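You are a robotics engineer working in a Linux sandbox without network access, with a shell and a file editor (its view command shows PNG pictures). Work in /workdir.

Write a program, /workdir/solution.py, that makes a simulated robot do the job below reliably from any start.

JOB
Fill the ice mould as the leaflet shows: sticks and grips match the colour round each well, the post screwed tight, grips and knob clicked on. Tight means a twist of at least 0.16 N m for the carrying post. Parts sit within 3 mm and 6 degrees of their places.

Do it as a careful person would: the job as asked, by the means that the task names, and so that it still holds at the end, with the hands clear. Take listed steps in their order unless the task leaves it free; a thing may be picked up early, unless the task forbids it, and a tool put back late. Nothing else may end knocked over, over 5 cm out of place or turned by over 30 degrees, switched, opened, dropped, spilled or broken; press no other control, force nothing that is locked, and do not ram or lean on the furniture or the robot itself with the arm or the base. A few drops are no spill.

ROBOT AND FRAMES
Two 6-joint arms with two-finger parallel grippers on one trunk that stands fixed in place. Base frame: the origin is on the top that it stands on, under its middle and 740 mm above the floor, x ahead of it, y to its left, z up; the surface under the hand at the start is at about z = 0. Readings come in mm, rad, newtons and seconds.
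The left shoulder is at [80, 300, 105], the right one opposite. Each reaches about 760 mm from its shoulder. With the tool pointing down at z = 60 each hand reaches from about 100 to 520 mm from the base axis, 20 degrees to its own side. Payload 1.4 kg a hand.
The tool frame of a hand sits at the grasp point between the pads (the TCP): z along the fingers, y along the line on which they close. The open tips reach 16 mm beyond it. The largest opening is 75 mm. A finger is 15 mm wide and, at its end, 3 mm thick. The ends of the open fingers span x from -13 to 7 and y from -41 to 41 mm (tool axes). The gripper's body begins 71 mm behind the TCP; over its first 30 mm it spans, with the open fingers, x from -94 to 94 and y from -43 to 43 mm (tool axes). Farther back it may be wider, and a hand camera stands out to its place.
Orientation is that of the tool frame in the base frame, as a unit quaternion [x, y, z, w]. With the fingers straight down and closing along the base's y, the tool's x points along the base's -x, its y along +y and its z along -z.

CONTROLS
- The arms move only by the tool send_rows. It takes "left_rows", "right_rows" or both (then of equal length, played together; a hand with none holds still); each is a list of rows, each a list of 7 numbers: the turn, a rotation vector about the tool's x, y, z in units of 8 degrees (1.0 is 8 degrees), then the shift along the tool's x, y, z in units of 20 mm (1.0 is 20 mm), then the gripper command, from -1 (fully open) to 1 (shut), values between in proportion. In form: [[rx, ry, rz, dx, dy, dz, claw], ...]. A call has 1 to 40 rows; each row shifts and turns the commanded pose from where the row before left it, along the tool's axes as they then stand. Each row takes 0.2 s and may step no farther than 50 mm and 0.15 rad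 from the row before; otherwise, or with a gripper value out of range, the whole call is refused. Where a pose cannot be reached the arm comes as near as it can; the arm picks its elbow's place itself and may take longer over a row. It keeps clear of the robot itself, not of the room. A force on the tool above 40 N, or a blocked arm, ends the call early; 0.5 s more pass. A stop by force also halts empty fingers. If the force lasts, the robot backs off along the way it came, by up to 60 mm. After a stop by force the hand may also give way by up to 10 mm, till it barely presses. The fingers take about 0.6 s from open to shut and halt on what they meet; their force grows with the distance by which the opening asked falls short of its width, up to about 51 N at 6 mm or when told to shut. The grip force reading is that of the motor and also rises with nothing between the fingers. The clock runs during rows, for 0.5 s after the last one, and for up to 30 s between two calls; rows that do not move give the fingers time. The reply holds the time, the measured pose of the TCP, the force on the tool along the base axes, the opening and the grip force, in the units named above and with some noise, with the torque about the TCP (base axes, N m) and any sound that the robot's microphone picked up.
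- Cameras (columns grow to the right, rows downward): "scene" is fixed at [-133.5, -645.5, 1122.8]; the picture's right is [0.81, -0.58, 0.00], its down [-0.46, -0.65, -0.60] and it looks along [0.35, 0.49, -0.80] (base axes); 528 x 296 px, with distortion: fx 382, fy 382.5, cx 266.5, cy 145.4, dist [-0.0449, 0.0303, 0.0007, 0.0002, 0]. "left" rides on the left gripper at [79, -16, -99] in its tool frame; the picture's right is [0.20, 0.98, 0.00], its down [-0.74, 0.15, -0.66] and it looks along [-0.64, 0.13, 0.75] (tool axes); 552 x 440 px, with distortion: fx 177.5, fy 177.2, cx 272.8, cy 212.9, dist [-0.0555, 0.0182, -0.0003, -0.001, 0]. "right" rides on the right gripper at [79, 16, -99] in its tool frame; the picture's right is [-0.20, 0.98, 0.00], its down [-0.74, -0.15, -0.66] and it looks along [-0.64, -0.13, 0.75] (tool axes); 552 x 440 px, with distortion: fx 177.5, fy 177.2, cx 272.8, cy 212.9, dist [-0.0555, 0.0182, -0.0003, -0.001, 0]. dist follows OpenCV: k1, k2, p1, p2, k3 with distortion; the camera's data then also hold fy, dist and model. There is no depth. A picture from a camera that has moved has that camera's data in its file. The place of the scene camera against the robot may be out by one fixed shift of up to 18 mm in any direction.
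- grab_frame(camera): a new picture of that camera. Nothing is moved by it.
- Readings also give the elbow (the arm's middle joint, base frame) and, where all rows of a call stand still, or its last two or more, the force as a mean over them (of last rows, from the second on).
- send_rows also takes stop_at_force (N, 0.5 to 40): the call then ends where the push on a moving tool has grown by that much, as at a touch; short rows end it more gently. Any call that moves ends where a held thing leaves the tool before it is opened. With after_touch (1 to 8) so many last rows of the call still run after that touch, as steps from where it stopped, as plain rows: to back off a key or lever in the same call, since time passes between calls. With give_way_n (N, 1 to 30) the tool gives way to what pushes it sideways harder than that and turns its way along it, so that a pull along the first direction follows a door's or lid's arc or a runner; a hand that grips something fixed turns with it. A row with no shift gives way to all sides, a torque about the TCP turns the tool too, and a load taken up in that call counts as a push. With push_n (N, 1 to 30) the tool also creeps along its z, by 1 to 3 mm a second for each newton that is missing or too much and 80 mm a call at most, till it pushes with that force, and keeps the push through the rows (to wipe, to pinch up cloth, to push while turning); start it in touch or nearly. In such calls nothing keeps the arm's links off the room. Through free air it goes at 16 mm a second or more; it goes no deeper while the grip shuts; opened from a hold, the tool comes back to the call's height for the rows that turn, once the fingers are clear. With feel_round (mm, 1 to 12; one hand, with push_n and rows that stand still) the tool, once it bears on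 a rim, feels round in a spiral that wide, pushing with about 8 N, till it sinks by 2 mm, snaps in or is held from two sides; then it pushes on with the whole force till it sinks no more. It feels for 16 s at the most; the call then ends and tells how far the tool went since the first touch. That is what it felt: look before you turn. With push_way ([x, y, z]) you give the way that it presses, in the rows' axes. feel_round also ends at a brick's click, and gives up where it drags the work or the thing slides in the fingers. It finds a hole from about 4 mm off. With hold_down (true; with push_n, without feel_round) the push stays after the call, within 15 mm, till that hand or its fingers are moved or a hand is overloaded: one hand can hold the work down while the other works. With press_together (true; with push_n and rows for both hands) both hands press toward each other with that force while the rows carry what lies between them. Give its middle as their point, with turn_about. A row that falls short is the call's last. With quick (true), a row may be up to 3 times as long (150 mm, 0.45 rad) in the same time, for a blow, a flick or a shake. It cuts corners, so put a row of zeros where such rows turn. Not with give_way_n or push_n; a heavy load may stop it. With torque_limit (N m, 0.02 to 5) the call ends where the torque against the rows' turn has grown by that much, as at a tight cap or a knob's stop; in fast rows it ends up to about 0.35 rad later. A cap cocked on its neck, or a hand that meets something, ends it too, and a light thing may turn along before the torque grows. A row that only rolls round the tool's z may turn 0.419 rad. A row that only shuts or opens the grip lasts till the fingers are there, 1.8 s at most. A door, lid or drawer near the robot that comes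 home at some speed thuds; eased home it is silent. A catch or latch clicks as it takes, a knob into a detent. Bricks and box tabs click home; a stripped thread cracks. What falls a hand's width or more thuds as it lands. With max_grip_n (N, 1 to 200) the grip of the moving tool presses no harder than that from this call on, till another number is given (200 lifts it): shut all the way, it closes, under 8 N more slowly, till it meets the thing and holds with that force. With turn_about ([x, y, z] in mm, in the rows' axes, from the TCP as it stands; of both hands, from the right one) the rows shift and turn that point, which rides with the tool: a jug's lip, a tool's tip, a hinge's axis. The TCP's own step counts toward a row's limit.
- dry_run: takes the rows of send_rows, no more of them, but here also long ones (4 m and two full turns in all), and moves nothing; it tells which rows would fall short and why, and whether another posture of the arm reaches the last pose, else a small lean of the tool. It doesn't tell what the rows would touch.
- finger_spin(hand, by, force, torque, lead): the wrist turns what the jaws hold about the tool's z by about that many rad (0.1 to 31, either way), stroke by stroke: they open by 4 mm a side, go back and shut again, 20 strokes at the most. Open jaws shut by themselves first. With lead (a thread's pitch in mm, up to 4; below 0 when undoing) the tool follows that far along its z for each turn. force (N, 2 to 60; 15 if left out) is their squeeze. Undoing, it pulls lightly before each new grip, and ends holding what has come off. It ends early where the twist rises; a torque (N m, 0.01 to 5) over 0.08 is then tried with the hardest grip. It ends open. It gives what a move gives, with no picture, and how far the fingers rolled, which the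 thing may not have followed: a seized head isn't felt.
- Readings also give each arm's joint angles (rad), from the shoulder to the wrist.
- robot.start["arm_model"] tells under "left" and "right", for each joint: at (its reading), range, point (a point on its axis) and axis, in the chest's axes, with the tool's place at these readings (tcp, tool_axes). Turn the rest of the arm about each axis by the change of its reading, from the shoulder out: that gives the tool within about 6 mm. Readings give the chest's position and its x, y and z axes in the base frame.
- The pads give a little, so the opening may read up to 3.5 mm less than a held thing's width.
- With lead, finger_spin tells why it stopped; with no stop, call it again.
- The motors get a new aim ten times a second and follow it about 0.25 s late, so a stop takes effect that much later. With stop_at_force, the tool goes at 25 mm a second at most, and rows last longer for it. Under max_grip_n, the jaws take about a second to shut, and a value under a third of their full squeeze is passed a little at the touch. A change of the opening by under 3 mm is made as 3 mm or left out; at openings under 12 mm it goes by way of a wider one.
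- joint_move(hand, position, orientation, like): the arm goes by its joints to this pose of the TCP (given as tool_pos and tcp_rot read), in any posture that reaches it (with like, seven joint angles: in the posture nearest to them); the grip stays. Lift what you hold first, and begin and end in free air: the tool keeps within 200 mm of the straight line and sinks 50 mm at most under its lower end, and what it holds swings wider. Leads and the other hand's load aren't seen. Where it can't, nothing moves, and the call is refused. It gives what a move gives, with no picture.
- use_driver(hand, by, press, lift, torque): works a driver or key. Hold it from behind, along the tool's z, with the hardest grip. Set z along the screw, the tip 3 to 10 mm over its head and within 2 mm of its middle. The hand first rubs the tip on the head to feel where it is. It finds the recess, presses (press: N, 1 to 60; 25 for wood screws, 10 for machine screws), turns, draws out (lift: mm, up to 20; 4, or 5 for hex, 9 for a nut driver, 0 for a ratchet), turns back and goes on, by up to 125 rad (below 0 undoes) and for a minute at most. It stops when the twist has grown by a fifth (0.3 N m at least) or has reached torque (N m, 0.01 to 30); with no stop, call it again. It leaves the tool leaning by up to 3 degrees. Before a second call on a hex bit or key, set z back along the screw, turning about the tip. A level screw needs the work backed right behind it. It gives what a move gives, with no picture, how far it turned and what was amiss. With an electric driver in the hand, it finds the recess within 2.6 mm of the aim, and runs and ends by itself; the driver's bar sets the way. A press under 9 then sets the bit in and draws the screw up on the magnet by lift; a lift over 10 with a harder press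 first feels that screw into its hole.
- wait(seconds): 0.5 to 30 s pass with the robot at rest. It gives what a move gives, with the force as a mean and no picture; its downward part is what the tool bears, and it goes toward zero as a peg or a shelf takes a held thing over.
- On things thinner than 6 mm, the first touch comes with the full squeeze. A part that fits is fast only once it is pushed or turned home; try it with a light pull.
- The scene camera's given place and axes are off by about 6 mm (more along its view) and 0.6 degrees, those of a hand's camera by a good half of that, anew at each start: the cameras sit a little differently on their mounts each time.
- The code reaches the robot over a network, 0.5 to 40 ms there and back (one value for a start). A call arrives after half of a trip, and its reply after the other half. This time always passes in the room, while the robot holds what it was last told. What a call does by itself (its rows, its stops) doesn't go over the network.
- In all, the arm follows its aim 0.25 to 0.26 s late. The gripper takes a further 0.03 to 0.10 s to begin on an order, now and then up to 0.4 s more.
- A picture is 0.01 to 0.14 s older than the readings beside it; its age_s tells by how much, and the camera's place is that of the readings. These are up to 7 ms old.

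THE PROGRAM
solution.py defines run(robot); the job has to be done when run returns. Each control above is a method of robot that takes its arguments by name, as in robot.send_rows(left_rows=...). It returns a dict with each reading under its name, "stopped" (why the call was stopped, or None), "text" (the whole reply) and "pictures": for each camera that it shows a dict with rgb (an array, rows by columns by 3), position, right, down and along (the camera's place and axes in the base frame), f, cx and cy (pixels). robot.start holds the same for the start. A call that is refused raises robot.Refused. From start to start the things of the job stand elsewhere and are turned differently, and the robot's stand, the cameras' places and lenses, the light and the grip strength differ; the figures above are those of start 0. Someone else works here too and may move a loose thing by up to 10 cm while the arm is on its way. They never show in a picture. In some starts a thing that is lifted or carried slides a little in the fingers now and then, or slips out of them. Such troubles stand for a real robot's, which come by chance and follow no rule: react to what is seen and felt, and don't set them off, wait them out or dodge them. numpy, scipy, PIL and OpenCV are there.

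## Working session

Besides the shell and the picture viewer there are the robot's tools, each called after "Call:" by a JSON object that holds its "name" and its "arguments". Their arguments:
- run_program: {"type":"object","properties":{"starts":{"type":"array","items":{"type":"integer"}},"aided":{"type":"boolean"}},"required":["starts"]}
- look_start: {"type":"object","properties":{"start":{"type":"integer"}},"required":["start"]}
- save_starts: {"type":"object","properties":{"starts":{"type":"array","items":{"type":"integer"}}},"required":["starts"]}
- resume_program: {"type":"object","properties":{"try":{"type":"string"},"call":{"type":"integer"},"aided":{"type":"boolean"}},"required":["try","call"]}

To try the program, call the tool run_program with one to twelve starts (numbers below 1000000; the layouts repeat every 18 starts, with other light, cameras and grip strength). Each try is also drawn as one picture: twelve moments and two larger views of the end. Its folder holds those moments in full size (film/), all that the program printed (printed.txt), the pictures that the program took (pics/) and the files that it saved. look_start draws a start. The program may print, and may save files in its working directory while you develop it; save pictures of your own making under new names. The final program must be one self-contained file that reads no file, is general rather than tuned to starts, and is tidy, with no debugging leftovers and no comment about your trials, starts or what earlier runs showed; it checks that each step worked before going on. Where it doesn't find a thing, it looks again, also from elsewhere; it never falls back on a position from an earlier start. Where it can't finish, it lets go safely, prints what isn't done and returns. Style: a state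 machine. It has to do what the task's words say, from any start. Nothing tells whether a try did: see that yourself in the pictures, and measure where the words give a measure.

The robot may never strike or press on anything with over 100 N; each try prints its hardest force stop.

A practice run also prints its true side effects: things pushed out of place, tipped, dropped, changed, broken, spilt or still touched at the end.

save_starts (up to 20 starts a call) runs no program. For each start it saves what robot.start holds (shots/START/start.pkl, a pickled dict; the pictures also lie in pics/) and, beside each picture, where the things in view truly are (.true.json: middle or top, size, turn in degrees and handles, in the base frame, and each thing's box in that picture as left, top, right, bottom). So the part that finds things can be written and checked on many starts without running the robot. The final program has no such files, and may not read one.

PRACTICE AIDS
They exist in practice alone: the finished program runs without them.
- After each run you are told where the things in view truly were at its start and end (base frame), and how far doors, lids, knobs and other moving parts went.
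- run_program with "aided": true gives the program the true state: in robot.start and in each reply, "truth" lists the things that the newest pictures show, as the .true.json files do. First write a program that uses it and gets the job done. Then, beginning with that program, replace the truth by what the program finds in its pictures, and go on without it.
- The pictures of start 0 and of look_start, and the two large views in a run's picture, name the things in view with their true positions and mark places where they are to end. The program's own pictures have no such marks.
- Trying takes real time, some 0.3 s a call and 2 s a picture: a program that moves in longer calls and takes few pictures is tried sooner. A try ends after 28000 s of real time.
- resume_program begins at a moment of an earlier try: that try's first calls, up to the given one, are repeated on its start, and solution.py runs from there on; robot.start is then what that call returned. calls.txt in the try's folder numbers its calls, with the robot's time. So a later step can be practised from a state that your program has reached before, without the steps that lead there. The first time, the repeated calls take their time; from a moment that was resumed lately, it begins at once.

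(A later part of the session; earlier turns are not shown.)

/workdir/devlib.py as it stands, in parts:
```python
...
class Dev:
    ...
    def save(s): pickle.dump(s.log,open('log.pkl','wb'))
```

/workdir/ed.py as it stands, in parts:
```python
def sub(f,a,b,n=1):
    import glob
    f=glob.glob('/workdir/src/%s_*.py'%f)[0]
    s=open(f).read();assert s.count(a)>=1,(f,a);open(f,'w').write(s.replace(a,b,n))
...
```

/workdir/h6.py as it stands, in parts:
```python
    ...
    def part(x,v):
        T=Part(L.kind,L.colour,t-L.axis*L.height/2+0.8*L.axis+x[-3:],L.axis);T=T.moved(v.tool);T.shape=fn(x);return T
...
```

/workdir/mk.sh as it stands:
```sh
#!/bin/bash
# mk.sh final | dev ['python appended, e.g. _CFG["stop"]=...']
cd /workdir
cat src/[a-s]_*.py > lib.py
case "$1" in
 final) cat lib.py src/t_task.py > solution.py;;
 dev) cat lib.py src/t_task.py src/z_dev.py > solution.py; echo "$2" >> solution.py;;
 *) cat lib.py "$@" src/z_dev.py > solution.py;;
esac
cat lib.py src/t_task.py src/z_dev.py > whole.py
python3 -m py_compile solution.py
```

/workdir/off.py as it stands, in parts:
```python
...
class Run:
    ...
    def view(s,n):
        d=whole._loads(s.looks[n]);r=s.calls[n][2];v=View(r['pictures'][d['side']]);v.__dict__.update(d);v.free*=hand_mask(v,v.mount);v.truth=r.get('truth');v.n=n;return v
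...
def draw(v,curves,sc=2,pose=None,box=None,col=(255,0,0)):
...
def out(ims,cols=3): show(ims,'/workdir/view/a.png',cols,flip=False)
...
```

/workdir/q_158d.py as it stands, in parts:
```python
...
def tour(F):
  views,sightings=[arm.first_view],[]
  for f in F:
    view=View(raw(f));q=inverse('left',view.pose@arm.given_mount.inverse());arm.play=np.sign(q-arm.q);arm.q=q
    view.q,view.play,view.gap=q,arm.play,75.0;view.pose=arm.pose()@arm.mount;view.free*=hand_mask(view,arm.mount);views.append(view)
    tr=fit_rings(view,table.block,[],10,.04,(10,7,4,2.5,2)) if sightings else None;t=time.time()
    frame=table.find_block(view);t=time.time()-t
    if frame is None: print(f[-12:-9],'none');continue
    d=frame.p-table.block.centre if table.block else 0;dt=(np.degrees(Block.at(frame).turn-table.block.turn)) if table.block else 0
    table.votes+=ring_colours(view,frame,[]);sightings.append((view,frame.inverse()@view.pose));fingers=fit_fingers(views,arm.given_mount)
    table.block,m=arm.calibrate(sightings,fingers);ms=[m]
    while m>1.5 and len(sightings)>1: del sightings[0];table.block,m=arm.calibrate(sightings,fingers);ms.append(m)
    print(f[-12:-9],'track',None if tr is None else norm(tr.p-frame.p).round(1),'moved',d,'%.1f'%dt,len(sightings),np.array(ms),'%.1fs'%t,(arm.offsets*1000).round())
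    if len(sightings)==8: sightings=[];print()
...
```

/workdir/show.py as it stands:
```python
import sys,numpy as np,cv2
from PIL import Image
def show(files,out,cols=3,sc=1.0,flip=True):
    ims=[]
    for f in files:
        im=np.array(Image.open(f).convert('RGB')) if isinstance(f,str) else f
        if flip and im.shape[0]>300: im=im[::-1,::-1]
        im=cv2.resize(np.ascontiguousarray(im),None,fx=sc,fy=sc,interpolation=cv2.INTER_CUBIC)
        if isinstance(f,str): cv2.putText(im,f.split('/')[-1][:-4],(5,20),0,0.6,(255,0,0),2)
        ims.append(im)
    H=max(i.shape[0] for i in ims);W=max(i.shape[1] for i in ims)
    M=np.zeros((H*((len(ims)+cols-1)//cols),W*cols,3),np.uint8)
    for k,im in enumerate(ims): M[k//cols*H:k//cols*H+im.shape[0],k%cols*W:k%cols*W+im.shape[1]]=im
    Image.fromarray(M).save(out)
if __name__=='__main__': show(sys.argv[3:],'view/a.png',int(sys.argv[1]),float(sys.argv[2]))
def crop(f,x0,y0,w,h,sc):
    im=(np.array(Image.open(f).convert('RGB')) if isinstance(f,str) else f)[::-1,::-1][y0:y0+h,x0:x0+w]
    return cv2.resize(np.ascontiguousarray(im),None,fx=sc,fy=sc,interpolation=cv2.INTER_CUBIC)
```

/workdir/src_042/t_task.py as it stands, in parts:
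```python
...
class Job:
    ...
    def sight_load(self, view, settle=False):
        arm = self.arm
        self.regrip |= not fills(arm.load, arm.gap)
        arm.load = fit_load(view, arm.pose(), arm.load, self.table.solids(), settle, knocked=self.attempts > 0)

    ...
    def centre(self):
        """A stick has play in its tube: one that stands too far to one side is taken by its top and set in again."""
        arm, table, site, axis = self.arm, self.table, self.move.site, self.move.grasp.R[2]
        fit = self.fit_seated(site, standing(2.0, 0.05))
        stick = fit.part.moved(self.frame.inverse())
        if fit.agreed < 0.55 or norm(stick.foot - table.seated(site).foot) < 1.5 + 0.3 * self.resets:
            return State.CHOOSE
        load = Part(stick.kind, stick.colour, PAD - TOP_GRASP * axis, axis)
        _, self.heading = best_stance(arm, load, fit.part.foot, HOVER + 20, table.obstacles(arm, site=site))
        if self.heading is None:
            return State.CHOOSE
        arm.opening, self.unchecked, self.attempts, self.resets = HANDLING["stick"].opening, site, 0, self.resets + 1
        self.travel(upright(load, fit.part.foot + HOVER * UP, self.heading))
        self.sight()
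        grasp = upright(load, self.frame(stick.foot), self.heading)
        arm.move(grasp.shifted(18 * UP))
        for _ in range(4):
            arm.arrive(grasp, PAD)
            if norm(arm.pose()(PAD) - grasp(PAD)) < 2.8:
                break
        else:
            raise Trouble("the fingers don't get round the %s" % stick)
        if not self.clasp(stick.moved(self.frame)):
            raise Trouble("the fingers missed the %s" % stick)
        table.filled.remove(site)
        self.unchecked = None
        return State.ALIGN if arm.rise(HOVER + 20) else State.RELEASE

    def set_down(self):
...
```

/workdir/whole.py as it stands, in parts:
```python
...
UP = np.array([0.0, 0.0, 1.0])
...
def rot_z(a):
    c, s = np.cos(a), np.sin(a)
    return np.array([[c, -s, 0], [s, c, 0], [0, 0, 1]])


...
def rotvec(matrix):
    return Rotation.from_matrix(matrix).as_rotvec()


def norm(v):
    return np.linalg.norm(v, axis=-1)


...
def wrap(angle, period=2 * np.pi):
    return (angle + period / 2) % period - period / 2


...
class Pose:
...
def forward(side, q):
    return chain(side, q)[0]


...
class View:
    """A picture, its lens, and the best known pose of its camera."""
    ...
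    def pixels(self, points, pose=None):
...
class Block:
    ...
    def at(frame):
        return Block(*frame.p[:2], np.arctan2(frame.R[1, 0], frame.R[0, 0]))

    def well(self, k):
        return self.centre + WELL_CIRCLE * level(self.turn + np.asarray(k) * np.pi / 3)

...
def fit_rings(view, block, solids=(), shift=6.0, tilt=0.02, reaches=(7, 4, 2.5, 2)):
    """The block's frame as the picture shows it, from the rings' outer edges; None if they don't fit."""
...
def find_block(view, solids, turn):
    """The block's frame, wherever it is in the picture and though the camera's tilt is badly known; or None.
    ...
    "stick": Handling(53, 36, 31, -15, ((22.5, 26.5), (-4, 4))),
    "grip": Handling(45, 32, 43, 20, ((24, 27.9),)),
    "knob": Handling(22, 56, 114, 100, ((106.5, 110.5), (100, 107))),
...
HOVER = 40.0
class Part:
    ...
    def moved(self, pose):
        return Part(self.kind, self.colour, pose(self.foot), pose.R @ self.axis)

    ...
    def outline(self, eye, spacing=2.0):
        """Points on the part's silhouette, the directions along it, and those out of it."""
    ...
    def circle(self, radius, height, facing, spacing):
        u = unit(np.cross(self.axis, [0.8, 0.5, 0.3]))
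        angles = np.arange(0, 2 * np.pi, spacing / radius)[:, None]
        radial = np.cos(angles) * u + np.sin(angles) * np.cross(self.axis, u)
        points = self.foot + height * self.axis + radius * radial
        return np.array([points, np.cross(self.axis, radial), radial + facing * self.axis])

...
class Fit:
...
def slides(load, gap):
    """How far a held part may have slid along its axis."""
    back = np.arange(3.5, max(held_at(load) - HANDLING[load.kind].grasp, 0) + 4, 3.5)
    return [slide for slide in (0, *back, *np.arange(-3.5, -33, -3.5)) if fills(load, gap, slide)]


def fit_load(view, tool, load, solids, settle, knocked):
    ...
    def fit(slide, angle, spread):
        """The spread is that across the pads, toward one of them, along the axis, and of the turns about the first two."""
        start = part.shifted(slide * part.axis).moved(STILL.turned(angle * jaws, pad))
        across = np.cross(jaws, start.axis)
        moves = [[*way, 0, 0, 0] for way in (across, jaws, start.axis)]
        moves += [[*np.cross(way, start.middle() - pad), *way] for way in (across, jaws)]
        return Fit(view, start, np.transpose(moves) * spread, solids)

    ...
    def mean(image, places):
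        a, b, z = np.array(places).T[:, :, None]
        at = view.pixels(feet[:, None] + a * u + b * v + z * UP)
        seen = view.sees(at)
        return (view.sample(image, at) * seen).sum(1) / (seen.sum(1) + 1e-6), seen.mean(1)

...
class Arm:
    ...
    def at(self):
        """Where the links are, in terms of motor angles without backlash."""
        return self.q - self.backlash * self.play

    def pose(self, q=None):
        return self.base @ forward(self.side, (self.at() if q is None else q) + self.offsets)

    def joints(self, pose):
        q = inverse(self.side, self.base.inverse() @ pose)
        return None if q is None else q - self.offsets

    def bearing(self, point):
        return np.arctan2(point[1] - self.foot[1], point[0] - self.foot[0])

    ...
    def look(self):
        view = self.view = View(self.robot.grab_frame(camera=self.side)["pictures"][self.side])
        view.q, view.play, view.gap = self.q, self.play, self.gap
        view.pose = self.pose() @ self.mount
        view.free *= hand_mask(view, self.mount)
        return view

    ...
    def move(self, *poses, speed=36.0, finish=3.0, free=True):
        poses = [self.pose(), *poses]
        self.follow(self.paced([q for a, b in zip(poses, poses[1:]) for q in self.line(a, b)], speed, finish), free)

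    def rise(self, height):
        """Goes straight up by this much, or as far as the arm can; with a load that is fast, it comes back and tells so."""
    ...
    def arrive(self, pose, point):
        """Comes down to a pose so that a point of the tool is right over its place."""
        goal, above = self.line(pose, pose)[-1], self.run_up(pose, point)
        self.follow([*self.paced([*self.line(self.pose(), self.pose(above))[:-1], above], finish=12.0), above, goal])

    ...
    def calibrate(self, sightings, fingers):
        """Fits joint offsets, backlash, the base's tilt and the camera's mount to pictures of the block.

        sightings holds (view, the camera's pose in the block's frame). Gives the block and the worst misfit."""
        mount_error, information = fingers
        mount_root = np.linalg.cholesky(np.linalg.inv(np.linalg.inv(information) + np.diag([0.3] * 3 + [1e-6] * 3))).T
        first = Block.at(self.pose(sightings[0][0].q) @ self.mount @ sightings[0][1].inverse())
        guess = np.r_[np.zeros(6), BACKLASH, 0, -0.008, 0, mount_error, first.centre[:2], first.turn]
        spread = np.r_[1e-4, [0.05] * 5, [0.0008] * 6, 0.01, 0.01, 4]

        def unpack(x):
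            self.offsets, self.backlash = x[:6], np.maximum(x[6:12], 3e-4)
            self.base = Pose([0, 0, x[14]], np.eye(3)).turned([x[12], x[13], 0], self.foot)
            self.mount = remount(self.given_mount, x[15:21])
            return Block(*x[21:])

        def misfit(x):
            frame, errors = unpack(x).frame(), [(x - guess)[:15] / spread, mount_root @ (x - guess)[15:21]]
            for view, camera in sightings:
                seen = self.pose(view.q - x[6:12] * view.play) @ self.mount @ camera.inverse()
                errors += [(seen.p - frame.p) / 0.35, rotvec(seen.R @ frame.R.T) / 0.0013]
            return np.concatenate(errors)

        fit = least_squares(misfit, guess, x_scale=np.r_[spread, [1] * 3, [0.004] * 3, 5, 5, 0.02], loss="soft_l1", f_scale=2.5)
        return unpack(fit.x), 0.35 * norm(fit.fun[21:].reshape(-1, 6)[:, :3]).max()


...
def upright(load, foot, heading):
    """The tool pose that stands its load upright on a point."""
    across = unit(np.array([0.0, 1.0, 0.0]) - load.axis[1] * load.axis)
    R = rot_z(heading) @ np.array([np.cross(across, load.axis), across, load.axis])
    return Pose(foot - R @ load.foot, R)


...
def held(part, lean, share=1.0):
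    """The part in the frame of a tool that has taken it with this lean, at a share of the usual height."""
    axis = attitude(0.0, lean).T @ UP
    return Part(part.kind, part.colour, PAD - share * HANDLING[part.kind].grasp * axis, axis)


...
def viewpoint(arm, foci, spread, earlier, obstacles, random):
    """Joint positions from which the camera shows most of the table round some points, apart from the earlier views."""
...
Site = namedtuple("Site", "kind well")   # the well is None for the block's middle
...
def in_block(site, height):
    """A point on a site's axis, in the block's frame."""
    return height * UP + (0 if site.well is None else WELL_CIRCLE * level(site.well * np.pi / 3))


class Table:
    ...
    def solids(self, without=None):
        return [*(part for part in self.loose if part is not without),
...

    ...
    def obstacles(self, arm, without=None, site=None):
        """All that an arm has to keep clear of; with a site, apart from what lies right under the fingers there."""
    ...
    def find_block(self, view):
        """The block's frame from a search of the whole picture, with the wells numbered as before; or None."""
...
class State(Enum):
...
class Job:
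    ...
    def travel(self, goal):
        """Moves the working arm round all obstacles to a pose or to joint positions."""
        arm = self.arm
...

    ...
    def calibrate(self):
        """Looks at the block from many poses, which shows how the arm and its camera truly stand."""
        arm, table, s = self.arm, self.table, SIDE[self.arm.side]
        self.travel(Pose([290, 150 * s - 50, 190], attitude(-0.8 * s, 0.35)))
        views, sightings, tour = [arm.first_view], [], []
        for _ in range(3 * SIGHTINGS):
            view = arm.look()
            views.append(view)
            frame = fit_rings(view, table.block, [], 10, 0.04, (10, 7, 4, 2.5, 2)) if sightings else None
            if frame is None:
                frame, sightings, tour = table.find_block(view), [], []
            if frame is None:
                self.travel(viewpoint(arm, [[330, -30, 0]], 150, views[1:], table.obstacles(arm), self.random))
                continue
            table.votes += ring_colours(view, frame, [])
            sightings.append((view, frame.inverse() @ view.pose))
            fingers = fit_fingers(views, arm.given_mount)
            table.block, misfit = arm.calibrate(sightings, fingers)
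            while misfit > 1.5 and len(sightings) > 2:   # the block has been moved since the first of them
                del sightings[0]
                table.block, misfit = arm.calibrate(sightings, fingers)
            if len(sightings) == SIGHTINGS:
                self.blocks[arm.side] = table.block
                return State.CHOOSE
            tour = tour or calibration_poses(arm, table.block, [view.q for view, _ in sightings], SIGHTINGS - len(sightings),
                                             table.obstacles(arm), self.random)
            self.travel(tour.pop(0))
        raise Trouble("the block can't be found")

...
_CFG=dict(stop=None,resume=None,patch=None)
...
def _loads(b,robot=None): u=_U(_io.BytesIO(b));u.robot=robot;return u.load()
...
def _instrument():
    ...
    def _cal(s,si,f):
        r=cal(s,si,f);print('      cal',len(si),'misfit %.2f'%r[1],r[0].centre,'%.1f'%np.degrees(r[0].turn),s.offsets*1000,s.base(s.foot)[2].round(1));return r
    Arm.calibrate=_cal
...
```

```bash
cd /workdir && cat > q_mc.py <<'E'
import numpy as np
r=np.random.default_rng(0);N=600000
def mc(first=(1.5,.75),fm=.6,re=(1.0,1.25),meas=(.6,.4),t0=1.5,dt=.3,pc=.19,p2=.02,sc=.65,s2=1.8):
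    s=r.normal(size=(N,2))*first+[fm,0];todo=np.ones(N,bool);n=np.zeros(N)
    for k in range(12):
        l=np.linalg.norm(s,axis=1,keepdims=True);s=s*np.minimum(1,3.2/l)
        todo&=np.linalg.norm(s+r.normal(size=(N,2))*meas,axis=1)>t0+dt*k
        s[todo]=r.normal(size=(todo.sum(),2))*re;n+=todo
    u=r.random(N);sd=np.where(u<p2,s2,np.where(u<p2+pc,sc,.25))
    f=np.linalg.norm(s+r.normal(size=(N,2))*sd[:,None],axis=1)>3
    return 'fail/run %.1f%% (clean %.1f, catch %.1f, double %.1f) resets/run %.1f'%(600*f.mean(),600*(f&(sd==.25)).mean(),600*(f&(sd==sc)).mean(),600*(f&(sd==s2)).mean(),6*n.mean())
print('now',mc())
print('tilt fit',mc(re=(1,.95)))
print('tilt fit, 1.5+.1k',mc(re=(1,.95),dt=.1))
print('all stick, 1.3+.1k',mc(first=(1.25,.75),fm=0,re=(1,.95),t0=1.3,dt=.1,meas=(.5,.35)))
print('half the catches',mc(pc=.095,p2=.01))
print('no doubles',mc(p2=1e-6))
print('everything',mc(first=(1.25,.75),fm=0,re=(1,.95),t0=1.3,dt=.1,meas=(.5,.35),p2=1e-6))
E
python3 q_mc.py
```

```text
now fail/run 5.4% (clean 0.3, catch 1.4, double 3.7) resets/run 4.3
tilt fit fail/run 5.1% (clean 0.2, catch 1.2, double 3.6) resets/run 3.9
tilt fit, 1.5+.1k fail/run 4.7% (clean 0.1, catch 1.0, double 3.6) resets/run 4.4
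all stick, 1.3+.1k fail/run 4.1% (clean 0.0, catch 0.5, double 3.6) resets/run 4.8
half the catches fail/run 3.0% (clean 0.4, catch 0.7, double 1.9) resets/run 4.3
no doubles fail/run 1.7% (clean 0.3, catch 1.4, double 0.0) resets/run 4.3
everything fail/run 0.6% (clean 0.0, catch 0.6, double 0.0) resets/run 4.8
```

```bash
cd /workdir && OMP_NUM_THREADS=1 python3 q_net.py 038 040 042 2>&1 | tail -8; python3 - <<'E'
import pickle,numpy as np
R=pickle.load(open('/tmp/net.pkl','rb'))
for r in R:
    d=r['s1']-r['s0']
    if r['rocks']>1 or np.linalg.norm(d)>1.9: print(r['run'],r['well'],'rocks',r['rocks'],'tries',r['tries'],d.round(1),'n0',r['n0'])
E
```

```text
before, base                       n180 mean [0.26 0.04] sd [0.91 0.74] p50/90/100 [0.98 1.86 2.78]
before, stick heading              n180 mean [0.14 0.23] sd [0.88 0.77] p50/90/100 [0.98 1.86 2.78]
change, grip heading, no rock      n109 mean [-0.06 -0.21] sd [0.57 0.53] p50/90/100 [0.   1.41 2.24]
change, grip heading, 1 rock       n 66 mean [-0.01 -0.22] sd [0.7  0.61] p50/90/100 [1.   1.41 2.24]
change, grip heading, 2+ rocks     n  5 mean [ 0.18 -0.73] sd [0.74 0.53] p50/90/100 [1.   1.41 1.41]
end, base                          n180 mean [ 0.39 -0.16] sd [0.93 0.82] p50/90/100 [1.11 2.02 3.23]
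run means sd [0.36 0.37] within [0.81 0.68]
038_start58 4 rocks 0 tries 1 [ 2. -1.] n0 606
038_start60 3 rocks 1 tries 1 [-2.  0.] n0 616
040_start80 4 rocks 3 tries 2 [ 0. -1.] n0 736
040_start80 3 rocks 3 tries 2 [ 0. -1.] n0 704
040_start81 4 rocks 3 tries 2 [1. 1.] n0 665
040_start81 3 rocks 3 tries 2 [ 1. -1.] n0 699
040_start83 1 rocks 0 tries 1 [1. 2.] n0 555
042_start85 3 rocks 2 tries 1 [1. 0.] n0 685
042_start94 3 rocks 1 tries 1 [ 2. -1.] n0 742
```

```bash
cd /workdir && cat > q_153b.py <<'E'
import sys,glob,json,numpy as np
from off import *
from PIL import Image
def raw(f):
    d=json.load(open(f[:-4]+'.json'));d['rgb']=np.array(Image.open(f).convert('RGB'));return d
ims=[];turn=wrap(np.radians(30),np.pi/3)
for n in (647,659,672,674):
    v=View(raw('runs/043_start153/pics/%d_right.png'%n));solids=[Part('post',None,[0,0,0])]+[Part('tube',None,in_block(Site('tube',k),-19)) for k in range(6)]
    fr=find_block(v,solids,turn);k=min(range(6),key=lambda k:fr(in_block(Site('tube',k),0))[1])
    s=Part('stick','green',in_block(Site('stick',k),-15)).moved(fr);c=v.pixels(s.foot+50*UP)
    o=s.outline(v.pose.p,4)[0];t=solids[1+k].moved(fr).circle(15.25,50,0,4)[0]
    ims.append(draw(v,[o[(o-s.foot)[:,2]>44],t],5,box=(c[0],c[1],64,80),col=None))
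out(ims,4)
E
python3 q_153b.py
```

```text
(no output)
```

View /workdir/view/a.png

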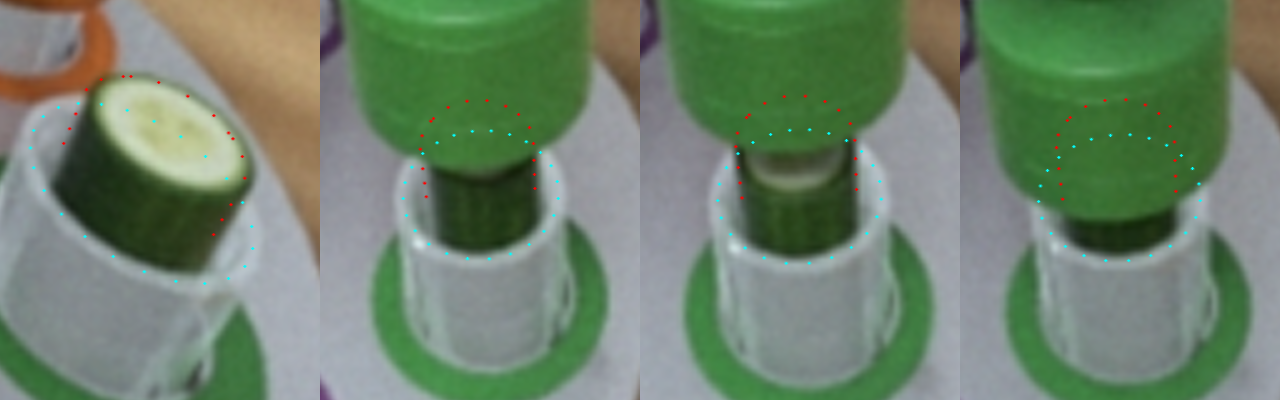

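```bash
cd /workdir && cat > cfg_stairs.py <<'E'
def _stairs(j,st):
    if st is not State.LINK: return False
    arm=j.arm;rows=[];load=held(Part('grip','green',UP),0.38)
    for k in (0,2,4):
        foot=j.table.block.well(k);h=arm.bearing(foot)
        P=lambda z:upright(load,foot+z*UP,h)
        j.travel(P(70))
        for rep in range(2):
            arm.arrive(P(62),load.foot)
            for i,z in enumerate(np.arange(57,20,-5)):
                arm.move(P(z),speed=5,finish=4,free=False)
                rows.append([k,rep,i,*(rot_z(-h)@(arm.pose()(load.foot)-P(z)(load.foot))),*(arm.at()-arm.joints(P(z))),*arm.q])
    np.save('stairs.npy',np.array(rows));return True
_CFG["stop"]=_stairs
E
./mk.sh dev "$(cat cfg_stairs.py)"
```

```text
(no output)
```

Call:
{"name": "run_program", "arguments": {"starts": [158,140,1,3], "aided": true}}

```text
start 158: the program ran to its end; ended at 163 s after 124 calls; force stops 0; side effects: none; picture: runs/045_start158/film.png
truly, at the start (base frame, mm): freezer block middle [369.0, -148.0, 22.0], turned -91.0 degrees; mould tube middle [262.0, 185.0, 29.0], turned -90.0 degrees; cucumber stick middle [397.0, 35.0, 34.0], turned -90.0 degrees; mould tube middle [262.0, 110.0, 29.0], turned -90.0 degrees; carrot stick middle [397.0, 185.0, 34.0], turned -90.0 degrees; mould tube middle [262.0, 35.0, 29.0], turned -90.0 degrees; beetroot stick middle [457.0, 110.0, 34.0], turned -90.0 degrees; mould tube middle [322.0, 185.0, 29.0], turned -90.0 degrees; cucumber stick middle [457.0, 185.0, 34.0], turned -90.0 degrees; mould tube middle [322.0, 110.0, 29.0], turned -90.0 degrees; carrot stick middle [457.0, 35.0, 34.0], turned -90.0 degrees; mould tube middle [322.0, 35.0, 29.0], turned -90.0 degrees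; beetroot stick middle [397.0, 110.0, 34.0], turned -90.0 degrees; carrying post middle [429.0, -398.0, 61.0], turned -97.0 degrees; carrying knob middle [417.0, -492.0, 20.0], turned -97.0 degrees; green grip middle [303.0, -433.0, 29.0], turned -97.0 degrees
truly, at the end (base frame, mm): freezer block middle [369.0, -148.0, 22.0], turned -91.0 degrees; mould tube middle [262.0, 185.0, 29.0], turned -90.0 degrees; cucumber stick middle [397.0, 35.0, 34.0], turned -90.0 degrees; mould tube middle [262.0, 110.0, 29.0], turned -90.0 degrees; carrot stick middle [397.0, 185.0, 34.0], turned -90.0 degrees; mould tube middle [262.0, 35.0, 29.0], turned -90.0 degrees; beetroot stick middle [457.0, 110.0, 34.0], turned -90.0 degrees; mould tube middle [322.0, 185.0, 29.0], turned -90.0 degrees; cucumber stick middle [457.0, 185.0, 34.0], turned -90.0 degrees; mould tube middle [322.0, 110.0, 29.0], turned -90.0 degrees; carrot stick middle [457.0, 35.0, 34.0], turned -90.0 degrees; mould tube middle [322.0, 35.0, 29.0], turned -90.0 degrees; beetroot stick middle [397.0, 110.0, 34.0], turned -90.0 degrees; carrying post middle [429.0, -398.0, 61.0], turned -97.0 degrees; carrying knob middle [417.0, -492.0, 20.0], turned -97.0 degrees; green grip middle [303.0, -433.0, 29.0], turned -97.0 degrees

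real 220 s, cpu 7 s, 124 calls, sim 163 s

start 140: the program ran to its end; ended at 158 s after 118 calls; force stops 0; side effects: none; picture: runs/045_start140/film.png
truly, at the start (base frame, mm): freezer block middle [369.0, -148.0, 22.0], turned -91.0 degrees; mould tube middle [262.0, 185.0, 29.0], turned -90.0 degrees; cucumber stick middle [397.0, 35.0, 34.0], turned -90.0 degrees; mould tube middle [262.0, 110.0, 29.0], turned -90.0 degrees; carrot stick middle [397.0, 185.0, 34.0], turned -90.0 degrees; mould tube middle [262.0, 35.0, 29.0], turned -90.0 degrees; beetroot stick middle [457.0, 110.0, 34.0], turned -90.0 degrees; mould tube middle [322.0, 185.0, 29.0], turned -90.0 degrees; cucumber stick middle [457.0, 185.0, 34.0], turned -90.0 degrees; mould tube middle [322.0, 110.0, 29.0], turned -90.0 degrees; carrot stick middle [457.0, 35.0, 34.0], turned -90.0 degrees; mould tube middle [322.0, 35.0, 29.0], turned -90.0 degrees; beetroot stick middle [397.0, 110.0, 34.0], turned -90.0 degrees; carrying post middle [429.0, -398.0, 61.0], turned -97.0 degrees; carrying knob middle [417.0, -492.0, 20.0], turned -97.0 degrees; green grip middle [303.0, -433.0, 29.0], turned -97.0 degrees
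truly, at the end (base frame, mm): freezer block middle [369.0, -148.0, 22.0], turned -91.0 degrees; mould tube middle [262.0, 185.0, 29.0], turned -90.0 degrees; cucumber stick middle [397.0, 35.0, 34.0], turned -90.0 degrees; mould tube middle [262.0, 110.0, 29.0], turned -90.0 degrees; carrot stick middle [397.0, 185.0, 34.0], turned -90.0 degrees; mould tube middle [262.0, 35.0, 29.0], turned -90.0 degrees; beetroot stick middle [457.0, 110.0, 34.0], turned -90.0 degrees; mould tube middle [322.0, 185.0, 29.0], turned -90.0 degrees; cucumber stick middle [457.0, 185.0, 34.0], turned -90.0 degrees; mould tube middle [322.0, 110.0, 29.0], turned -90.0 degrees; carrot stick middle [457.0, 35.0, 34.0], turned -90.0 degrees; mould tube middle [322.0, 35.0, 29.0], turned -90.0 degrees; beetroot stick middle [397.0, 110.0, 34.0], turned -90.0 degrees; carrying post middle [429.0, -398.0, 61.0], turned -97.0 degrees; carrying knob middle [417.0, -492.0, 20.0], turned -97.0 degrees; green grip middle [303.0, -433.0, 29.0], turned -97.0 degrees

real 207 s, cpu 7 s, 118 calls, sim 158 s

start 1: the program ran to its end; ended at 164 s after 121 calls; force stops 0; side effects: none; picture: runs/045_start1/film.png
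truly, at the start (base frame, mm): freezer block middle [288.0, -51.0, 22.0], turned -96.0 degrees; mould tube middle [162.0, 285.0, 29.0], turned -90.0 degrees; cucumber stick middle [297.0, 135.0, 34.0], turned -90.0 degrees; mould tube middle [162.0, 210.0, 29.0], turned -90.0 degrees; carrot stick middle [297.0, 285.0, 34.0], turned -90.0 degrees; mould tube middle [162.0, 135.0, 29.0], turned -90.0 degrees; beetroot stick middle [357.0, 210.0, 34.0], turned -90.0 degrees; mould tube middle [222.0, 285.0, 29.0], turned -90.0 degrees; cucumber stick middle [357.0, 285.0, 34.0], turned -90.0 degrees; mould tube middle [222.0, 210.0, 29.0], turned -90.0 degrees; carrot stick middle [357.0, 135.0, 34.0], turned -90.0 degrees; mould tube middle [222.0, 135.0, 29.0], turned -90.0 degrees; beetroot stick middle [297.0, 210.0, 34.0], turned -90.0 degrees; carrying post middle [351.0, -287.0, 61.0], turned -93.0 degrees; carrying knob middle [346.0, -382.0, 20.0], turned -93.0 degrees; green grip middle [228.0, -331.0, 29.0], turned -93.0 degrees
truly, at the end (base frame, mm): freezer block middle [288.0, -51.0, 22.0], turned -96.0 degrees; mould tube middle [162.0, 285.0, 29.0], turned -90.0 degrees; cucumber stick middle [297.0, 135.0, 34.0], turned -90.0 degrees; mould tube middle [162.0, 210.0, 29.0], turned -90.0 degrees; carrot stick middle [297.0, 285.0, 34.0], turned -90.0 degrees; mould tube middle [162.0, 135.0, 29.0], turned -90.0 degrees; beetroot stick middle [357.0, 210.0, 34.0], turned -90.0 degrees; mould tube middle [222.0, 285.0, 29.0], turned -90.0 degrees; cucumber stick middle [357.0, 285.0, 34.0], turned -90.0 degrees; mould tube middle [222.0, 210.0, 29.0], turned -90.0 degrees; carrot stick middle [357.0, 135.0, 34.0], turned -90.0 degrees; mould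 tube middle [222.0, 135.0, 29.0], turned -90.0 degrees; beetroot stick middle [297.0, 210.0, 34.0], turned -90.0 degrees; carrying post middle [351.0, -287.0, 61.0], turned -93.0 degrees; carrying knob middle [346.0, -382.0, 20.0], turned -93.0 degrees; green grip middle [228.0, -331.0, 29.0], turned -93.0 degrees

real 223 s, cpu 8 s, 121 calls, sim 164 s

start 3: the program ran to its end; ended at 132 s after 113 calls; force stops 0; side effects: none; picture: runs/045_start3/film.png
truly, at the start (base frame, mm): freezer block middle [374.0, 10.0, 22.0], turned -96.0 degrees; mould tube middle [262.0, 335.0, 29.0], turned -90.0 degrees; cucumber stick middle [397.0, 185.0, 34.0], turned -90.0 degrees; mould tube middle [262.0, 260.0, 29.0], turned -90.0 degrees; carrot stick middle [397.0, 335.0, 34.0], turned -90.0 degrees; mould tube middle [262.0, 185.0, 29.0], turned -90.0 degrees; beetroot stick middle [457.0, 260.0, 34.0], turned -90.0 degrees; mould tube middle [322.0, 335.0, 29.0], turned -90.0 degrees; cucumber stick middle [457.0, 335.0, 34.0], turned -90.0 degrees; mould tube middle [322.0, 260.0, 29.0], turned -90.0 degrees; carrot stick middle [457.0, 185.0, 34.0], turned -90.0 degrees; mould tube middle [322.0, 185.0, 29.0], turned -90.0 degrees; beetroot stick middle [397.0, 260.0, 34.0], turned -90.0 degrees; carrying post middle [438.0, -240.0, 61.0], turned -96.0 degrees; carrying knob middle [429.0, -335.0, 20.0], turned -96.0 degrees; green grip middle [314.0, -278.0, 29.0], turned -96.0 degrees
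truly, at the end (base frame, mm): freezer block middle [374.0, 10.0, 22.0], turned -96.0 degrees; mould tube middle [262.0, 335.0, 29.0], turned -90.0 degrees; cucumber stick middle [397.0, 185.0, 34.0], turned -90.0 degrees; mould tube middle [262.0, 260.0, 29.0], turned -90.0 degrees; carrot stick middle [397.0, 335.0, 34.0], turned -90.0 degrees; mould tube middle [262.0, 185.0, 29.0], turned -90.0 degrees; beetroot stick middle [457.0, 260.0, 34.0], turned -90.0 degrees; mould tube middle [322.0, 335.0, 29.0], turned -90.0 degrees; cucumber stick middle [457.0, 335.0, 34.0], turned -90.0 degrees; mould tube middle [322.0, 260.0, 29.0], turned -90.0 degrees; carrot stick middle [457.0, 185.0, 34.0], turned -90.0 degrees; mould tube middle [322.0, 185.0, 29.0], turned -90.0 degrees; beetroot stick middle [397.0, 260.0, 34.0], turned -90.0 degrees; carrying post middle [438.0, -240.0, 61.0], turned -96.0 degrees; carrying knob middle [429.0, -335.0, 20.0], turned -96.0 degrees; green grip middle [314.0, -278.0, 29.0], turned -96.0 degrees
LINK: a pose is out of the right arm's reach
LINK: a pose is out of the right arm's reach
LINK: a pose is out of the right arm's reach
LINK: a pose is out of the right arm's reach
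LINK: a pose is out of the right arm's reach
LINK: a pose is out of the right arm's reach
LINK: a pose is out of the right arm's reach
LINK: a pose is out of the right arm's reach
LINK: a pose is out of the right arm's reach
LINK: a pose is out of the right arm's reach
LINK: a pose is out of the right arm's reach
Not done: the post isn't on; the tube isn't on; the tube isn't on; the tube isn't on; the tube isn't on; the tube isn't on; the tube isn't on; the pur
real 185 s, cpu 6 s, 113 calls, sim 132 s
```

```bash
cd /workdir && grep -E "cal |CALIB|follow|#" runs/045_start158/log.txt | head -32 | cut -c1-150; python3 - <<'E'
import numpy as np,glob
np.set_printoptions(precision=2,suppress=True,linewidth=200)
X=[np.load(f).reshape(-1,8,18) for f in sorted(glob.glob('runs/045_start*/stairs.npy'))];X=np.vstack(X)
print('along');print(X[:8,:,3]);print('J3 err');print(X[:4,:,8]*1000);print('J4');print(X[:4,:,9]*1000)
for l,k in(('along',3),('lat',4),('z',5)):
    e=X[:,:,k];print(l,'mean',e.mean(0),'sd',e.std(0),'step diff sd',np.diff(e,axis=1).std(0),'rep diff/sqrt2',(e[0::2]-e[1::2]).std()/2**.5)
E
```

```text
#0 t=0 START 
      #1 follow* err [ 1.68 -0.23  1.67] rot 10 F [ 5.4 -2.6  4.1] T [0.06 0.1  0.14] gap 75.0
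      #2 follow* err [-0.47 -2.82 -0.29] rot 10 F [-1.6  4.1 -7.2] T [-0.06 -0.18 -0.05] gap 75.0
#2 t=7 CALIBRATE 
      cal 1 misfit 0.01 [ 375.44 -149.97   30.  ] 25.1 [ -0.     4.02 -10.62 -37.16 -15.76  -2.14] -0.7
      #10 follow err [-6.03  6.49 -0.81] rot 36 F [-7.1 10.3 -4.4] T [0.09 0.   0.08] gap 75.0
      cal 2 misfit 0.28 [ 384.58 -156.85   30.  ] 28.7 [  0.    51.51 -75.79 -23.12  -8.38  63.74] -1.1
      cal 3 misfit 0.32 [ 384.85 -157.05   30.  ] 28.9 [  0.    47.38 -75.11 -24.78  -7.92  67.91] -1.5
      #16 follow err [ 0.78  0.77 -6.12] rot 10 F [ 2.1 -0.4  2.8] T [ 0.1   0.1  -0.13] gap 75.0
      cal 4 misfit 0.39 [ 386.98 -157.26   30.  ] 28.5 [  0.    54.06 -73.68 -30.66  -6.16  59.36] 1.9
      cal 5 misfit 0.74 [ 385.78 -158.74   30.  ] 28.6 [  0.    49.79 -40.26 -56.34 -12.43  62.36] 6.5
      cal 6 misfit 1.09 [ 385.95 -157.64   30.  ] 28.8 [  0.    44.79 -37.15 -54.66  -7.82  63.08] 5.3
      cal 7 misfit 1.74 [ 385.25 -155.14   30.  ] 28.7 [  0.    31.25 -32.26 -49.85  -3.88  60.03] 2.5
      cal 6 misfit 1.17 [ 385.03 -152.38   30.  ] 28.6 [  0.    21.13 -27.75 -44.57   2.26  58.  ] -0.2
      #28 follow err [ 0.66 -3.3   5.78] rot 24 F [-1.3  1.   2.3] T [0.13 0.05 0.1 ] gap 75.0
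      cal 7 misfit 1.19 [ 385.39 -153.14   30.  ] 28.6 [  0.    22.08 -25.57 -48.63   1.86  58.15] 1.1
      cal 8 misfit 1.23 [ 385.23 -153.14   30.  ] 28.5 [  0.    19.08 -26.42 -46.98   1.39  57.36] 0.8
#32 t=45 SURVEY 
#40 t=62 CALIBRATE 
      cal 1 misfit 0.00 [ 372.43 -157.51   30.  ] 26.6 [  0.    -4.55  -4.08  -6.25  36.21 -12.9 ] -0.1
      cal 2 misfit 0.06 [ 374.21 -152.45   30.  ] 28.3 [  0.     8.86  -4.2  -15.86  24.86 -41.32] 2.3
      cal 3 misfit 0.23 [ 374.89 -153.17   30.  ] 28.6 [  0.     9.91  -2.24 -18.06  26.09 -48.09] 3.0
      cal 4 misfit 0.27 [ 375.57 -154.13   30.  ] 28.7 [ -0.     4.85  -2.27 -16.48  29.61 -50.58] 2.7
      cal 5 misfit 0.54 [ 375.27 -154.54   30.  ] 28.6 [ -0.     5.35  -1.46 -18.41  28.84 -49.02] 2.0
      cal 6 misfit 0.55 [ 374.86 -154.51   30.  ] 28.6 [ -0.     3.72   0.16 -18.9   29.01 -49.53] 2.2
      cal 7 misfit 0.58 [ 374.97 -154.33   30.  ] 28.6 [ -0.     3.48  -0.52 -18.62  28.52 -49.58] 2.2
      cal 8 misfit 0.62 [ 374.89 -154.32   30.  ] 28.6 [ -0.     3.53  -0.06 -18.99  28.88 -48.89] 2.3
#64 t=94 LINK 
      #68 follow* err [-0.02 -0.27 -0.65] rot 2 F [7.9 4.5 4.5] T [-0.09  0.17 -0.04] gap 75.0
      #69 follow* err [-0.73 -0.61 -0.32] rot 1 F [8.1 3.7 2.8] T [-0.07  0.16  0.  ] gap 75.0
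      #70 follow* err [-1.71 -1.07 -3.43] rot 6 F [-0.4  0.7  2.5] T [-0.08  0.12  0.  ] gap 75.0
      #71 follow* err [-0.43 -0.46 -1.19] rot 1 F [-0.8 -0.2  3.8] T [-0.1   0.16  0.  ] gap 75.0
along
[[ 0.21  0.26  0.16  0.42 -0.13 -0.37  0.56 -0.66]
 [-0.41 -1.38 -0.14  0.2   0.23  1.01  1.18  0.57]
 [ 0.56  1.37  0.63  0.03  0.54  1.06  0.97  0.91]
 [ 0.55  0.38  0.14  0.31  0.42  0.31  0.5   0.51]
 [ 0.62  0.73 -0.05  0.19  0.27 -0.05  0.13 -0.32]
 [-0.06  1.04  0.93  0.88 -0.28 -0.21  0.84  0.55]
 [-0.51  0.5   0.35 -0.08  0.36  0.2   0.45  0.3 ]
 [-0.37 -0.66 -0.45 -0.22 -1.56  0.2  -0.36 -0.35]]
J3 err
[[ 8.68 -0.33 -4.75 -4.41 -1.75 -1.68 -3.05  6.27]
 [ 2.3   6.34  0.41 -3.23 -5.27 -4.49 -1.34  1.68]
 [-2.11 -2.23 -2.59 -2.2  -2.79 -1.67 -1.19 -0.04]
 [ 2.02 -0.1  -1.84  3.51 -2.24 -5.49 -3.3  -3.72]]
J4
[[-8.78 -0.71  3.77  2.51  1.82  3.03  1.37 -4.06]
 [-0.47 -1.24  0.05  2.31  4.32  0.99 -2.69 -3.61]
 [ 0.07 -2.61  0.26  2.11  1.05 -1.73 -1.82 -2.53]
 [-3.84 -1.3   1.2  -4.43  0.98  4.39  1.67  2.43]]
along mean [-0.33 -0.28 -0.43 -0.54 -0.38 -0.39 -0.4  -0.45] sd [0.75 0.9  0.96 0.99 0.83 0.81 1.05 0.78] step diff sd [0.85 0.69 1.16 1.   0.71 0.66 0.85] rep diff/sqrt2 0.7670966816387488
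lat mean [0.08 0.14 0.14 0.15 0.14 0.06 0.09 0.14] sd [0.61 0.46 0.41 0.38 0.38 0.45 0.37 0.34] step diff sd [0.32 0.11 0.09 0.08 0.25 0.15 0.12] rep diff/sqrt2 0.3632554238925948
z mean [-0.6  -0.5  -0.5  -0.64 -0.3  -0.03 -0.17 -0.32] sd [1.   0.98 1.35 1.47 1.4  1.15 1.53 1.11] step diff sd [1.61 1.16 1.37 1.15 1.09 0.96 1.55] rep diff/sqrt2 1.2210062796274899
```

```bash
cd /workdir && cat > q_moving.py <<'E'
from off import *
import os
rows=[]
for d in sorted(sum((glob.glob('runs/%s*'%p) for p in sys.argv[1:]),[])):
    R=Run(os.path.basename(d));j=whole._loads(R.states[0]['job'])
    for n in R.looks:
        L=whole._loads(R.looks[n]);s=L['side'];p=R.calls[n][2]['pictures'][s];u,_,v=np.linalg.svd(np.array([p['right'],p['down'],p['along']],float).T)
        P=Pose(p['position'],u@v);Q=forward(s,L['q'])@j.arms[s].given_mount
        rows.append((norm(P.p-Q.p),1000*norm(rotvec(P.R@Q.R.T)),d[5:],n,L['q'].round(2),p['age_s'],[x['state'] for x in R.states if x['n']<n][-1]))
x=np.array([r[:2] for r in rows]);print(len(x),np.percentile(x,[50,90,99,99.7,100],axis=0).T)
for r in sorted(rows,key=lambda r:-r[1])[:14]: print('%.1f %.0f'%r[:2],*r[2:])
E
OMP_NUM_THREADS=1 python3 q_moving.py 042 045; grep -h "follow err" runs/042*/log.txt runs/045*/log.txt | awk '{for(i=1;i<=NF;i++) if($i=="rot") print int($(i+1)/10)*10}' | sort -n | uniq -c; grep -c . runs/045_start158/calls.txt; grep -h "cal " runs/04[25]*/log.txt | awk '{print ($4>1.5)?"over":"ok"}' | sort | uniq -c
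```

```text
2519 [[0.48 0.81 1.11 1.22 1.67]
 [1.6  2.73 3.87 4.52 5.29]]
0.9 5 042_start91 26 [ 0.82  0.05  1.75  0.98  1.09 -0.76] 0.025 CALIBRATE
0.7 5 042_start91 23 [ 0.68  0.31  1.37  1.33  0.97 -1.19] 0.019 CALIBRATE
0.7 5 042_start91 536 [ 0.77  0.26  1.76  0.89  1.26 -0.71] 0.028 ALIGN
1.0 5 042_start91 61 [ 0.5   0.22  1.6   1.15  0.95 -1.21] 0.032 CALIBRATE
1.1 5 042_start87 55 [ 0.84  0.54  1.25  1.21  1.28 -1.11] 0.115 CALIBRATE
0.6 5 042_start91 544 [ 0.78  0.24  1.69  0.96  1.26 -0.71] 0.025 CHECK
0.4 5 042_start91 538 [ 0.77  0.26  1.76  0.88  1.27 -0.71] 0.042 ALIGN
0.6 5 042_start91 540 [ 0.78  0.26  1.8   0.83  1.27 -0.71] 0.03 LOWER
0.5 4 042_start87 215 [ 0.54  0.38  1.6   1.16  1.11 -1.71] 0.095 LOWER
0.8 4 042_start87 211 [ 0.54  0.38  1.54  1.23  1.11 -1.71] 0.115 ALIGN
1.0 4 042_start88 593 [ 0.71  0.54  0.84  1.36  1.53 -0.06] 0.023 CHECK
1.2 4 042_start87 58 [ 0.74  0.15  1.59  1.16  1.09 -1.09] 0.104 CALIBRATE
0.7 4 042_start91 612 [ 1.02  0.65  0.96  1.22  1.47 -0.23] 0.024 CHECK
0.7 4 042_start87 219 [ 0.54  0.37  1.47  1.29  1.12 -1.71] 0.102 CHECK
     17 0
     31 10
     15 20
      5 30
      2 40
124
    257 ok
      1 over
```

```bash
cd /workdir && cat ed.py && cat > q_find.py <<'E'
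from off import *
import os
out_=[]
for d in sorted(sum((glob.glob('runs/%s*'%p) for p in sys.argv[1:]),[])):
    R=Run(os.path.basename(d))
    for a,b in zip(R.states,R.states[1:]):
        if a['state']!='CALIBRATE': continue
        T=whole._loads(b['job']).table
        for n in [n for n in R.looks if a['n']<n<=b['n']][2:]:
            v=R.view(n);f=T.find_block(v);g=fit_rings(v,T.block,[],10,.04,(10,7,4,2.5,2))
            out_.append(-1 if f is None else -2 if g is None else norm(f.p-g.p))
            if not 0<=out_[-1]<.3: print(d,n,out_[-1])
print(len(out_),np.percentile(out_,[50,95,100]))
E
OMP_NUM_THREADS=1 python3 q_find.py 042 045 038
```

```text
def sub(f,a,b,n=1):
    import glob
    f=glob.glob('/workdir/src/%s_*.py'%f)[0]
    s=open(f).read();assert s.count(a)>=1,(f,a);open(f,'w').write(s.replace(a,b,n))
def between(f,a,b,new):
    import glob
    f=glob.glob('/workdir/src/%s_*.py'%f)[0]
    s=open(f).read();i=s.index(a);j=s.index(b,i+1) if b else len(s);open(f,'w').write(s[:i]+new+s[j:])
runs/038_start58 55 -2
runs/038_start58 58 -1
runs/038_start58 61 -1
runs/038_start63 43 -2
353 [0.01 0.03 0.08]
```

```bash
cd /workdir && python3 - <<'E'
from ed import *
sub('t','''            if frame is None:
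                frame, sightings, tour = table.find_block(view), [], []
            if frame is None:
                self.travel(viewpoint(arm, [[330, -30, 0]], 150, views[1:], table.obstacles(arm), self.random))
                continue
''','''            frame = frame or table.find_block(view)
            if frame is None:
                self.travel(viewpoint(arm, [[330, -30, 0]], 150, views[1:], table.obstacles(arm), self.random))
                continue
            if sightings and norm(frame.p - table.block.centre) > 25:   # the block has been moved
                sightings, tour = [], []
''')
sub('t','''            table.block, misfit = arm.calibrate(sightings, fingers)
            while misfit > 1.5 and len(sightings) > 2:   # the block has been moved since the first of them
                del sightings[0]
                table.block, misfit = arm.calibrate(sightings, fingers)
''','''            table.block, misfits = arm.calibrate(sightings, fingers)
            while misfits.max() > 1.5:
                del sightings[misfits.argmax()]
                table.block, misfits = arm.calibrate(sightings, fingers)
''')
sub('e','Gives the block and the worst misfit."""','Gives the block and each one\'s misfit."""')
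sub('e','0.35 * norm(fit.fun[21:].reshape(-1, 6)[:, :3]).max()','0.35 * norm(fit.fun[21:].reshape(-1, 6)[:, :3])')
sub('z',"'misfit %.2f'%r[1]","'misfit %.2f'%r[1].max()")
E
grep -n "settle" src/*.py; grep -n "cal 1\|cal 8\|CALIB\|LOCATE" runs/038_start58/log.txt | head; grep -n "^def norm" -A3 src/a_geom.py
```

```text
src/c_parts.py:228:def fit_load(view, tool, load, solids, settle, knocked):
src/c_parts.py:231:    With settle, a good fit close by is taken as well; a part that has been knocked is readily believed to have swivelled."""
src/c_parts.py:248:    spread = [1.2, 0.4, 1.2, 0, 0.025 * (load.kind == "stick")] if settle else [0.6, 0.4, 1.2, 0, 0]
src/c_parts.py:253:    if settle:
src/t_task.py:77:    def sight_load(self, view, settle=False):
src/t_task.py:80:        arm.load = fit_load(view, arm.pose(), arm.load, self.table.solids(), settle, knocked=self.attempts > 0)
src/t_task.py:311:        self.sight_load(arm.look(), settle=True)
src/z_dev.py:75:    def fit_load(v,tool,load,so,settle,knocked):
src/z_dev.py:76:        r=fl(v,tool,load,so,settle,knocked);d=r.foot-load.foot
4:#2 t=7 CALIBRATE 
5:      cal 1 misfit 0.01 [ 343.73 -100.52   30.  ] 24.0 [ 0.    6.85  6.65 59.18  7.35 -0.93] 1.2
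6:      cal 1 misfit 0.01 [357.77 -99.25  30.  ] 24.4 [-0.    7.25 20.2  53.43 -8.1   8.44] 0.7
13:      cal 8 misfit 1.63 [358.61 -98.51  30.  ] 28.0 [-0.    3.61 -9.56 67.97 19.99 67.07] -2.8
15:      cal 8 misfit 1.98 [358.64 -99.31  30.  ] 28.0 [-0.    6.7  -4.38 61.23 18.53 68.12] -0.9
19:      cal 8 misfit 1.23 [357.59 -97.97  30.  ] 27.9 [ 0.    6.26 -3.56 65.   18.95 66.02] -3.2
34:#46 t=69 CALIBRATE 
35:      cal 1 misfit 0.00 [ 373.75 -103.93   30.  ] 27.4 [  0.    -2.16  -3.67   3.4   42.99 -13.45] 0.2
38:      cal 1 misfit 0.00 [310.41 -97.93  30.  ] 25.9 [  0.    -1.5   -3.33   1.73  47.19 -13.12] 0.1
45:      cal 8 misfit 0.81 [308.72 -94.39  30.  ] 26.1 [  0.    10.21  -8.2   -0.01  39.31 -13.71] -1.0
51:def norm(v):
52-    return np.linalg.norm(v, axis=-1)
53-
54-
```

```bash
cd /workdir && python3 - <<'E'
from ed import *
sub('c','''def fit_load(view, tool, load, solids, settle, knocked):
    """The held part (tool frame): as it was, unless the picture shows clearly that it has slid or swivelled.

    With settle, a good fit close by is taken as well; a part that has been knocked is readily believed to have swivelled."""
''','''# How far a part may settle in the jaws as it is lifted: across the pads, toward one of them, along its axis,
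# and in turns about the first two. A stick swings on its way out of its collar, and hangs askew when taken by its top.
SHIFTED, SWUNG, ASKEW = (1.2, 0.4, 1.2, 0, 0), (1.2, 0.4, 1.2, 0, 0.025), (0.2, 0.4, 1.2, 0.03, 0)


def fit_load(view, tool, load, solids, settle, knocked):
    """The held part (tool frame): as it was, unless the picture shows clearly that it has slid or swivelled.

    With a way to settle, a good fit close by is taken as well; a knocked part is readily believed to have swivelled."""
''')
sub('c','''        """The spread is that across the pads, toward one of them, along the axis, and of the turns about the first two."""
''','')
sub('c','''    spread = [1.2, 0.4, 1.2, 0, 0.025 * (load.kind == "stick")] if settle else [0.6, 0.4, 1.2, 0, 0]
    fits = [fit(slide, 0, spread) for slide in slides(load, view.gap)]
''','''    fits = [fit(slide, 0, settle or [0.6, 0.4, 1.2, 0, 0]) for slide in slides(load, view.gap)]
''')
sub('t','def sight_load(self, view, settle=False):','def sight_load(self, view, settle=None):')
sub('t','self.sight_load(arm.look(), settle=True)','self.sight_load(arm.look(), SWUNG if part.kind == "stick" else SHIFTED)')
sub('t','''        return State.ALIGN if arm.rise(HOVER + 20) else State.RELEASE
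''','''        if not arm.rise(HOVER + 20):
            return State.RELEASE
        self.sight_load(arm.look(), ASKEW)
        return State.ALIGN
''')
sub('t','< 1.5 + 0.3 * self.resets:','< 1.4 + 0.15 * self.resets:')
sub('c','((24, 27.9),)),','((26, 28.5), (22.5, 26.5))),')
E
grep -n "sight_load" src/t_task.py; sed -n '/def lower/,/def release/p' src/t_task.py | head -5; ./mk.sh dev '_CFG["stop"]=lambda j,s:j.robot.t>1600 or j.troubles>12'; python3 - <<'E'
import pickle,numpy as np
K=pickle.load(open('/tmp/drift.pkl','rb'));x=np.array(K['grip']);print(np.sort(x[:,5]).round(1))
E
```

```text
77:    def sight_load(self, view, settle=None):
88:                self.sight_load(view)
311:        self.sight_load(arm.look(), SWUNG if part.kind == "stick" else SHIFTED)
426:        self.sight_load(arm.look(), ASKEW)
443:        self.sight_load(arm.look())
527:        self.sight_load(arm.look())
    def lower(self):
        """Lowers the load gently past the rim that it has to clear, and on; where it catches it is rocked."""
        arm, kind = self.arm, self.arm.load.kind
        for step, (height, limit) in enumerate(HANDLING[kind].steps):
            pose = self.aim(height)
[22.5 22.5 22.7 23.  23.1 23.1 23.2 23.2 23.2 23.3 23.4 23.4 23.5 23.6
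 23.6 23.6 23.6 23.7 23.7 23.9 24.  24.  24.  24.  24.  24.1 24.1 24.1
 24.1 24.1 24.1 24.2 24.3 24.3 24.4 24.4 24.5 24.5 24.6 24.8 24.9 25.
 25.2 25.2 25.3 25.3 25.4 25.4 25.4 26.  26.  26.2 26.3 26.7 27.2 27.3
 27.8 28.4 28.4 29.  29.4 29.5 29.5 29.6 29.7 29.8 29.9 29.9 30.1 30.2
 30.3 30.4]
```

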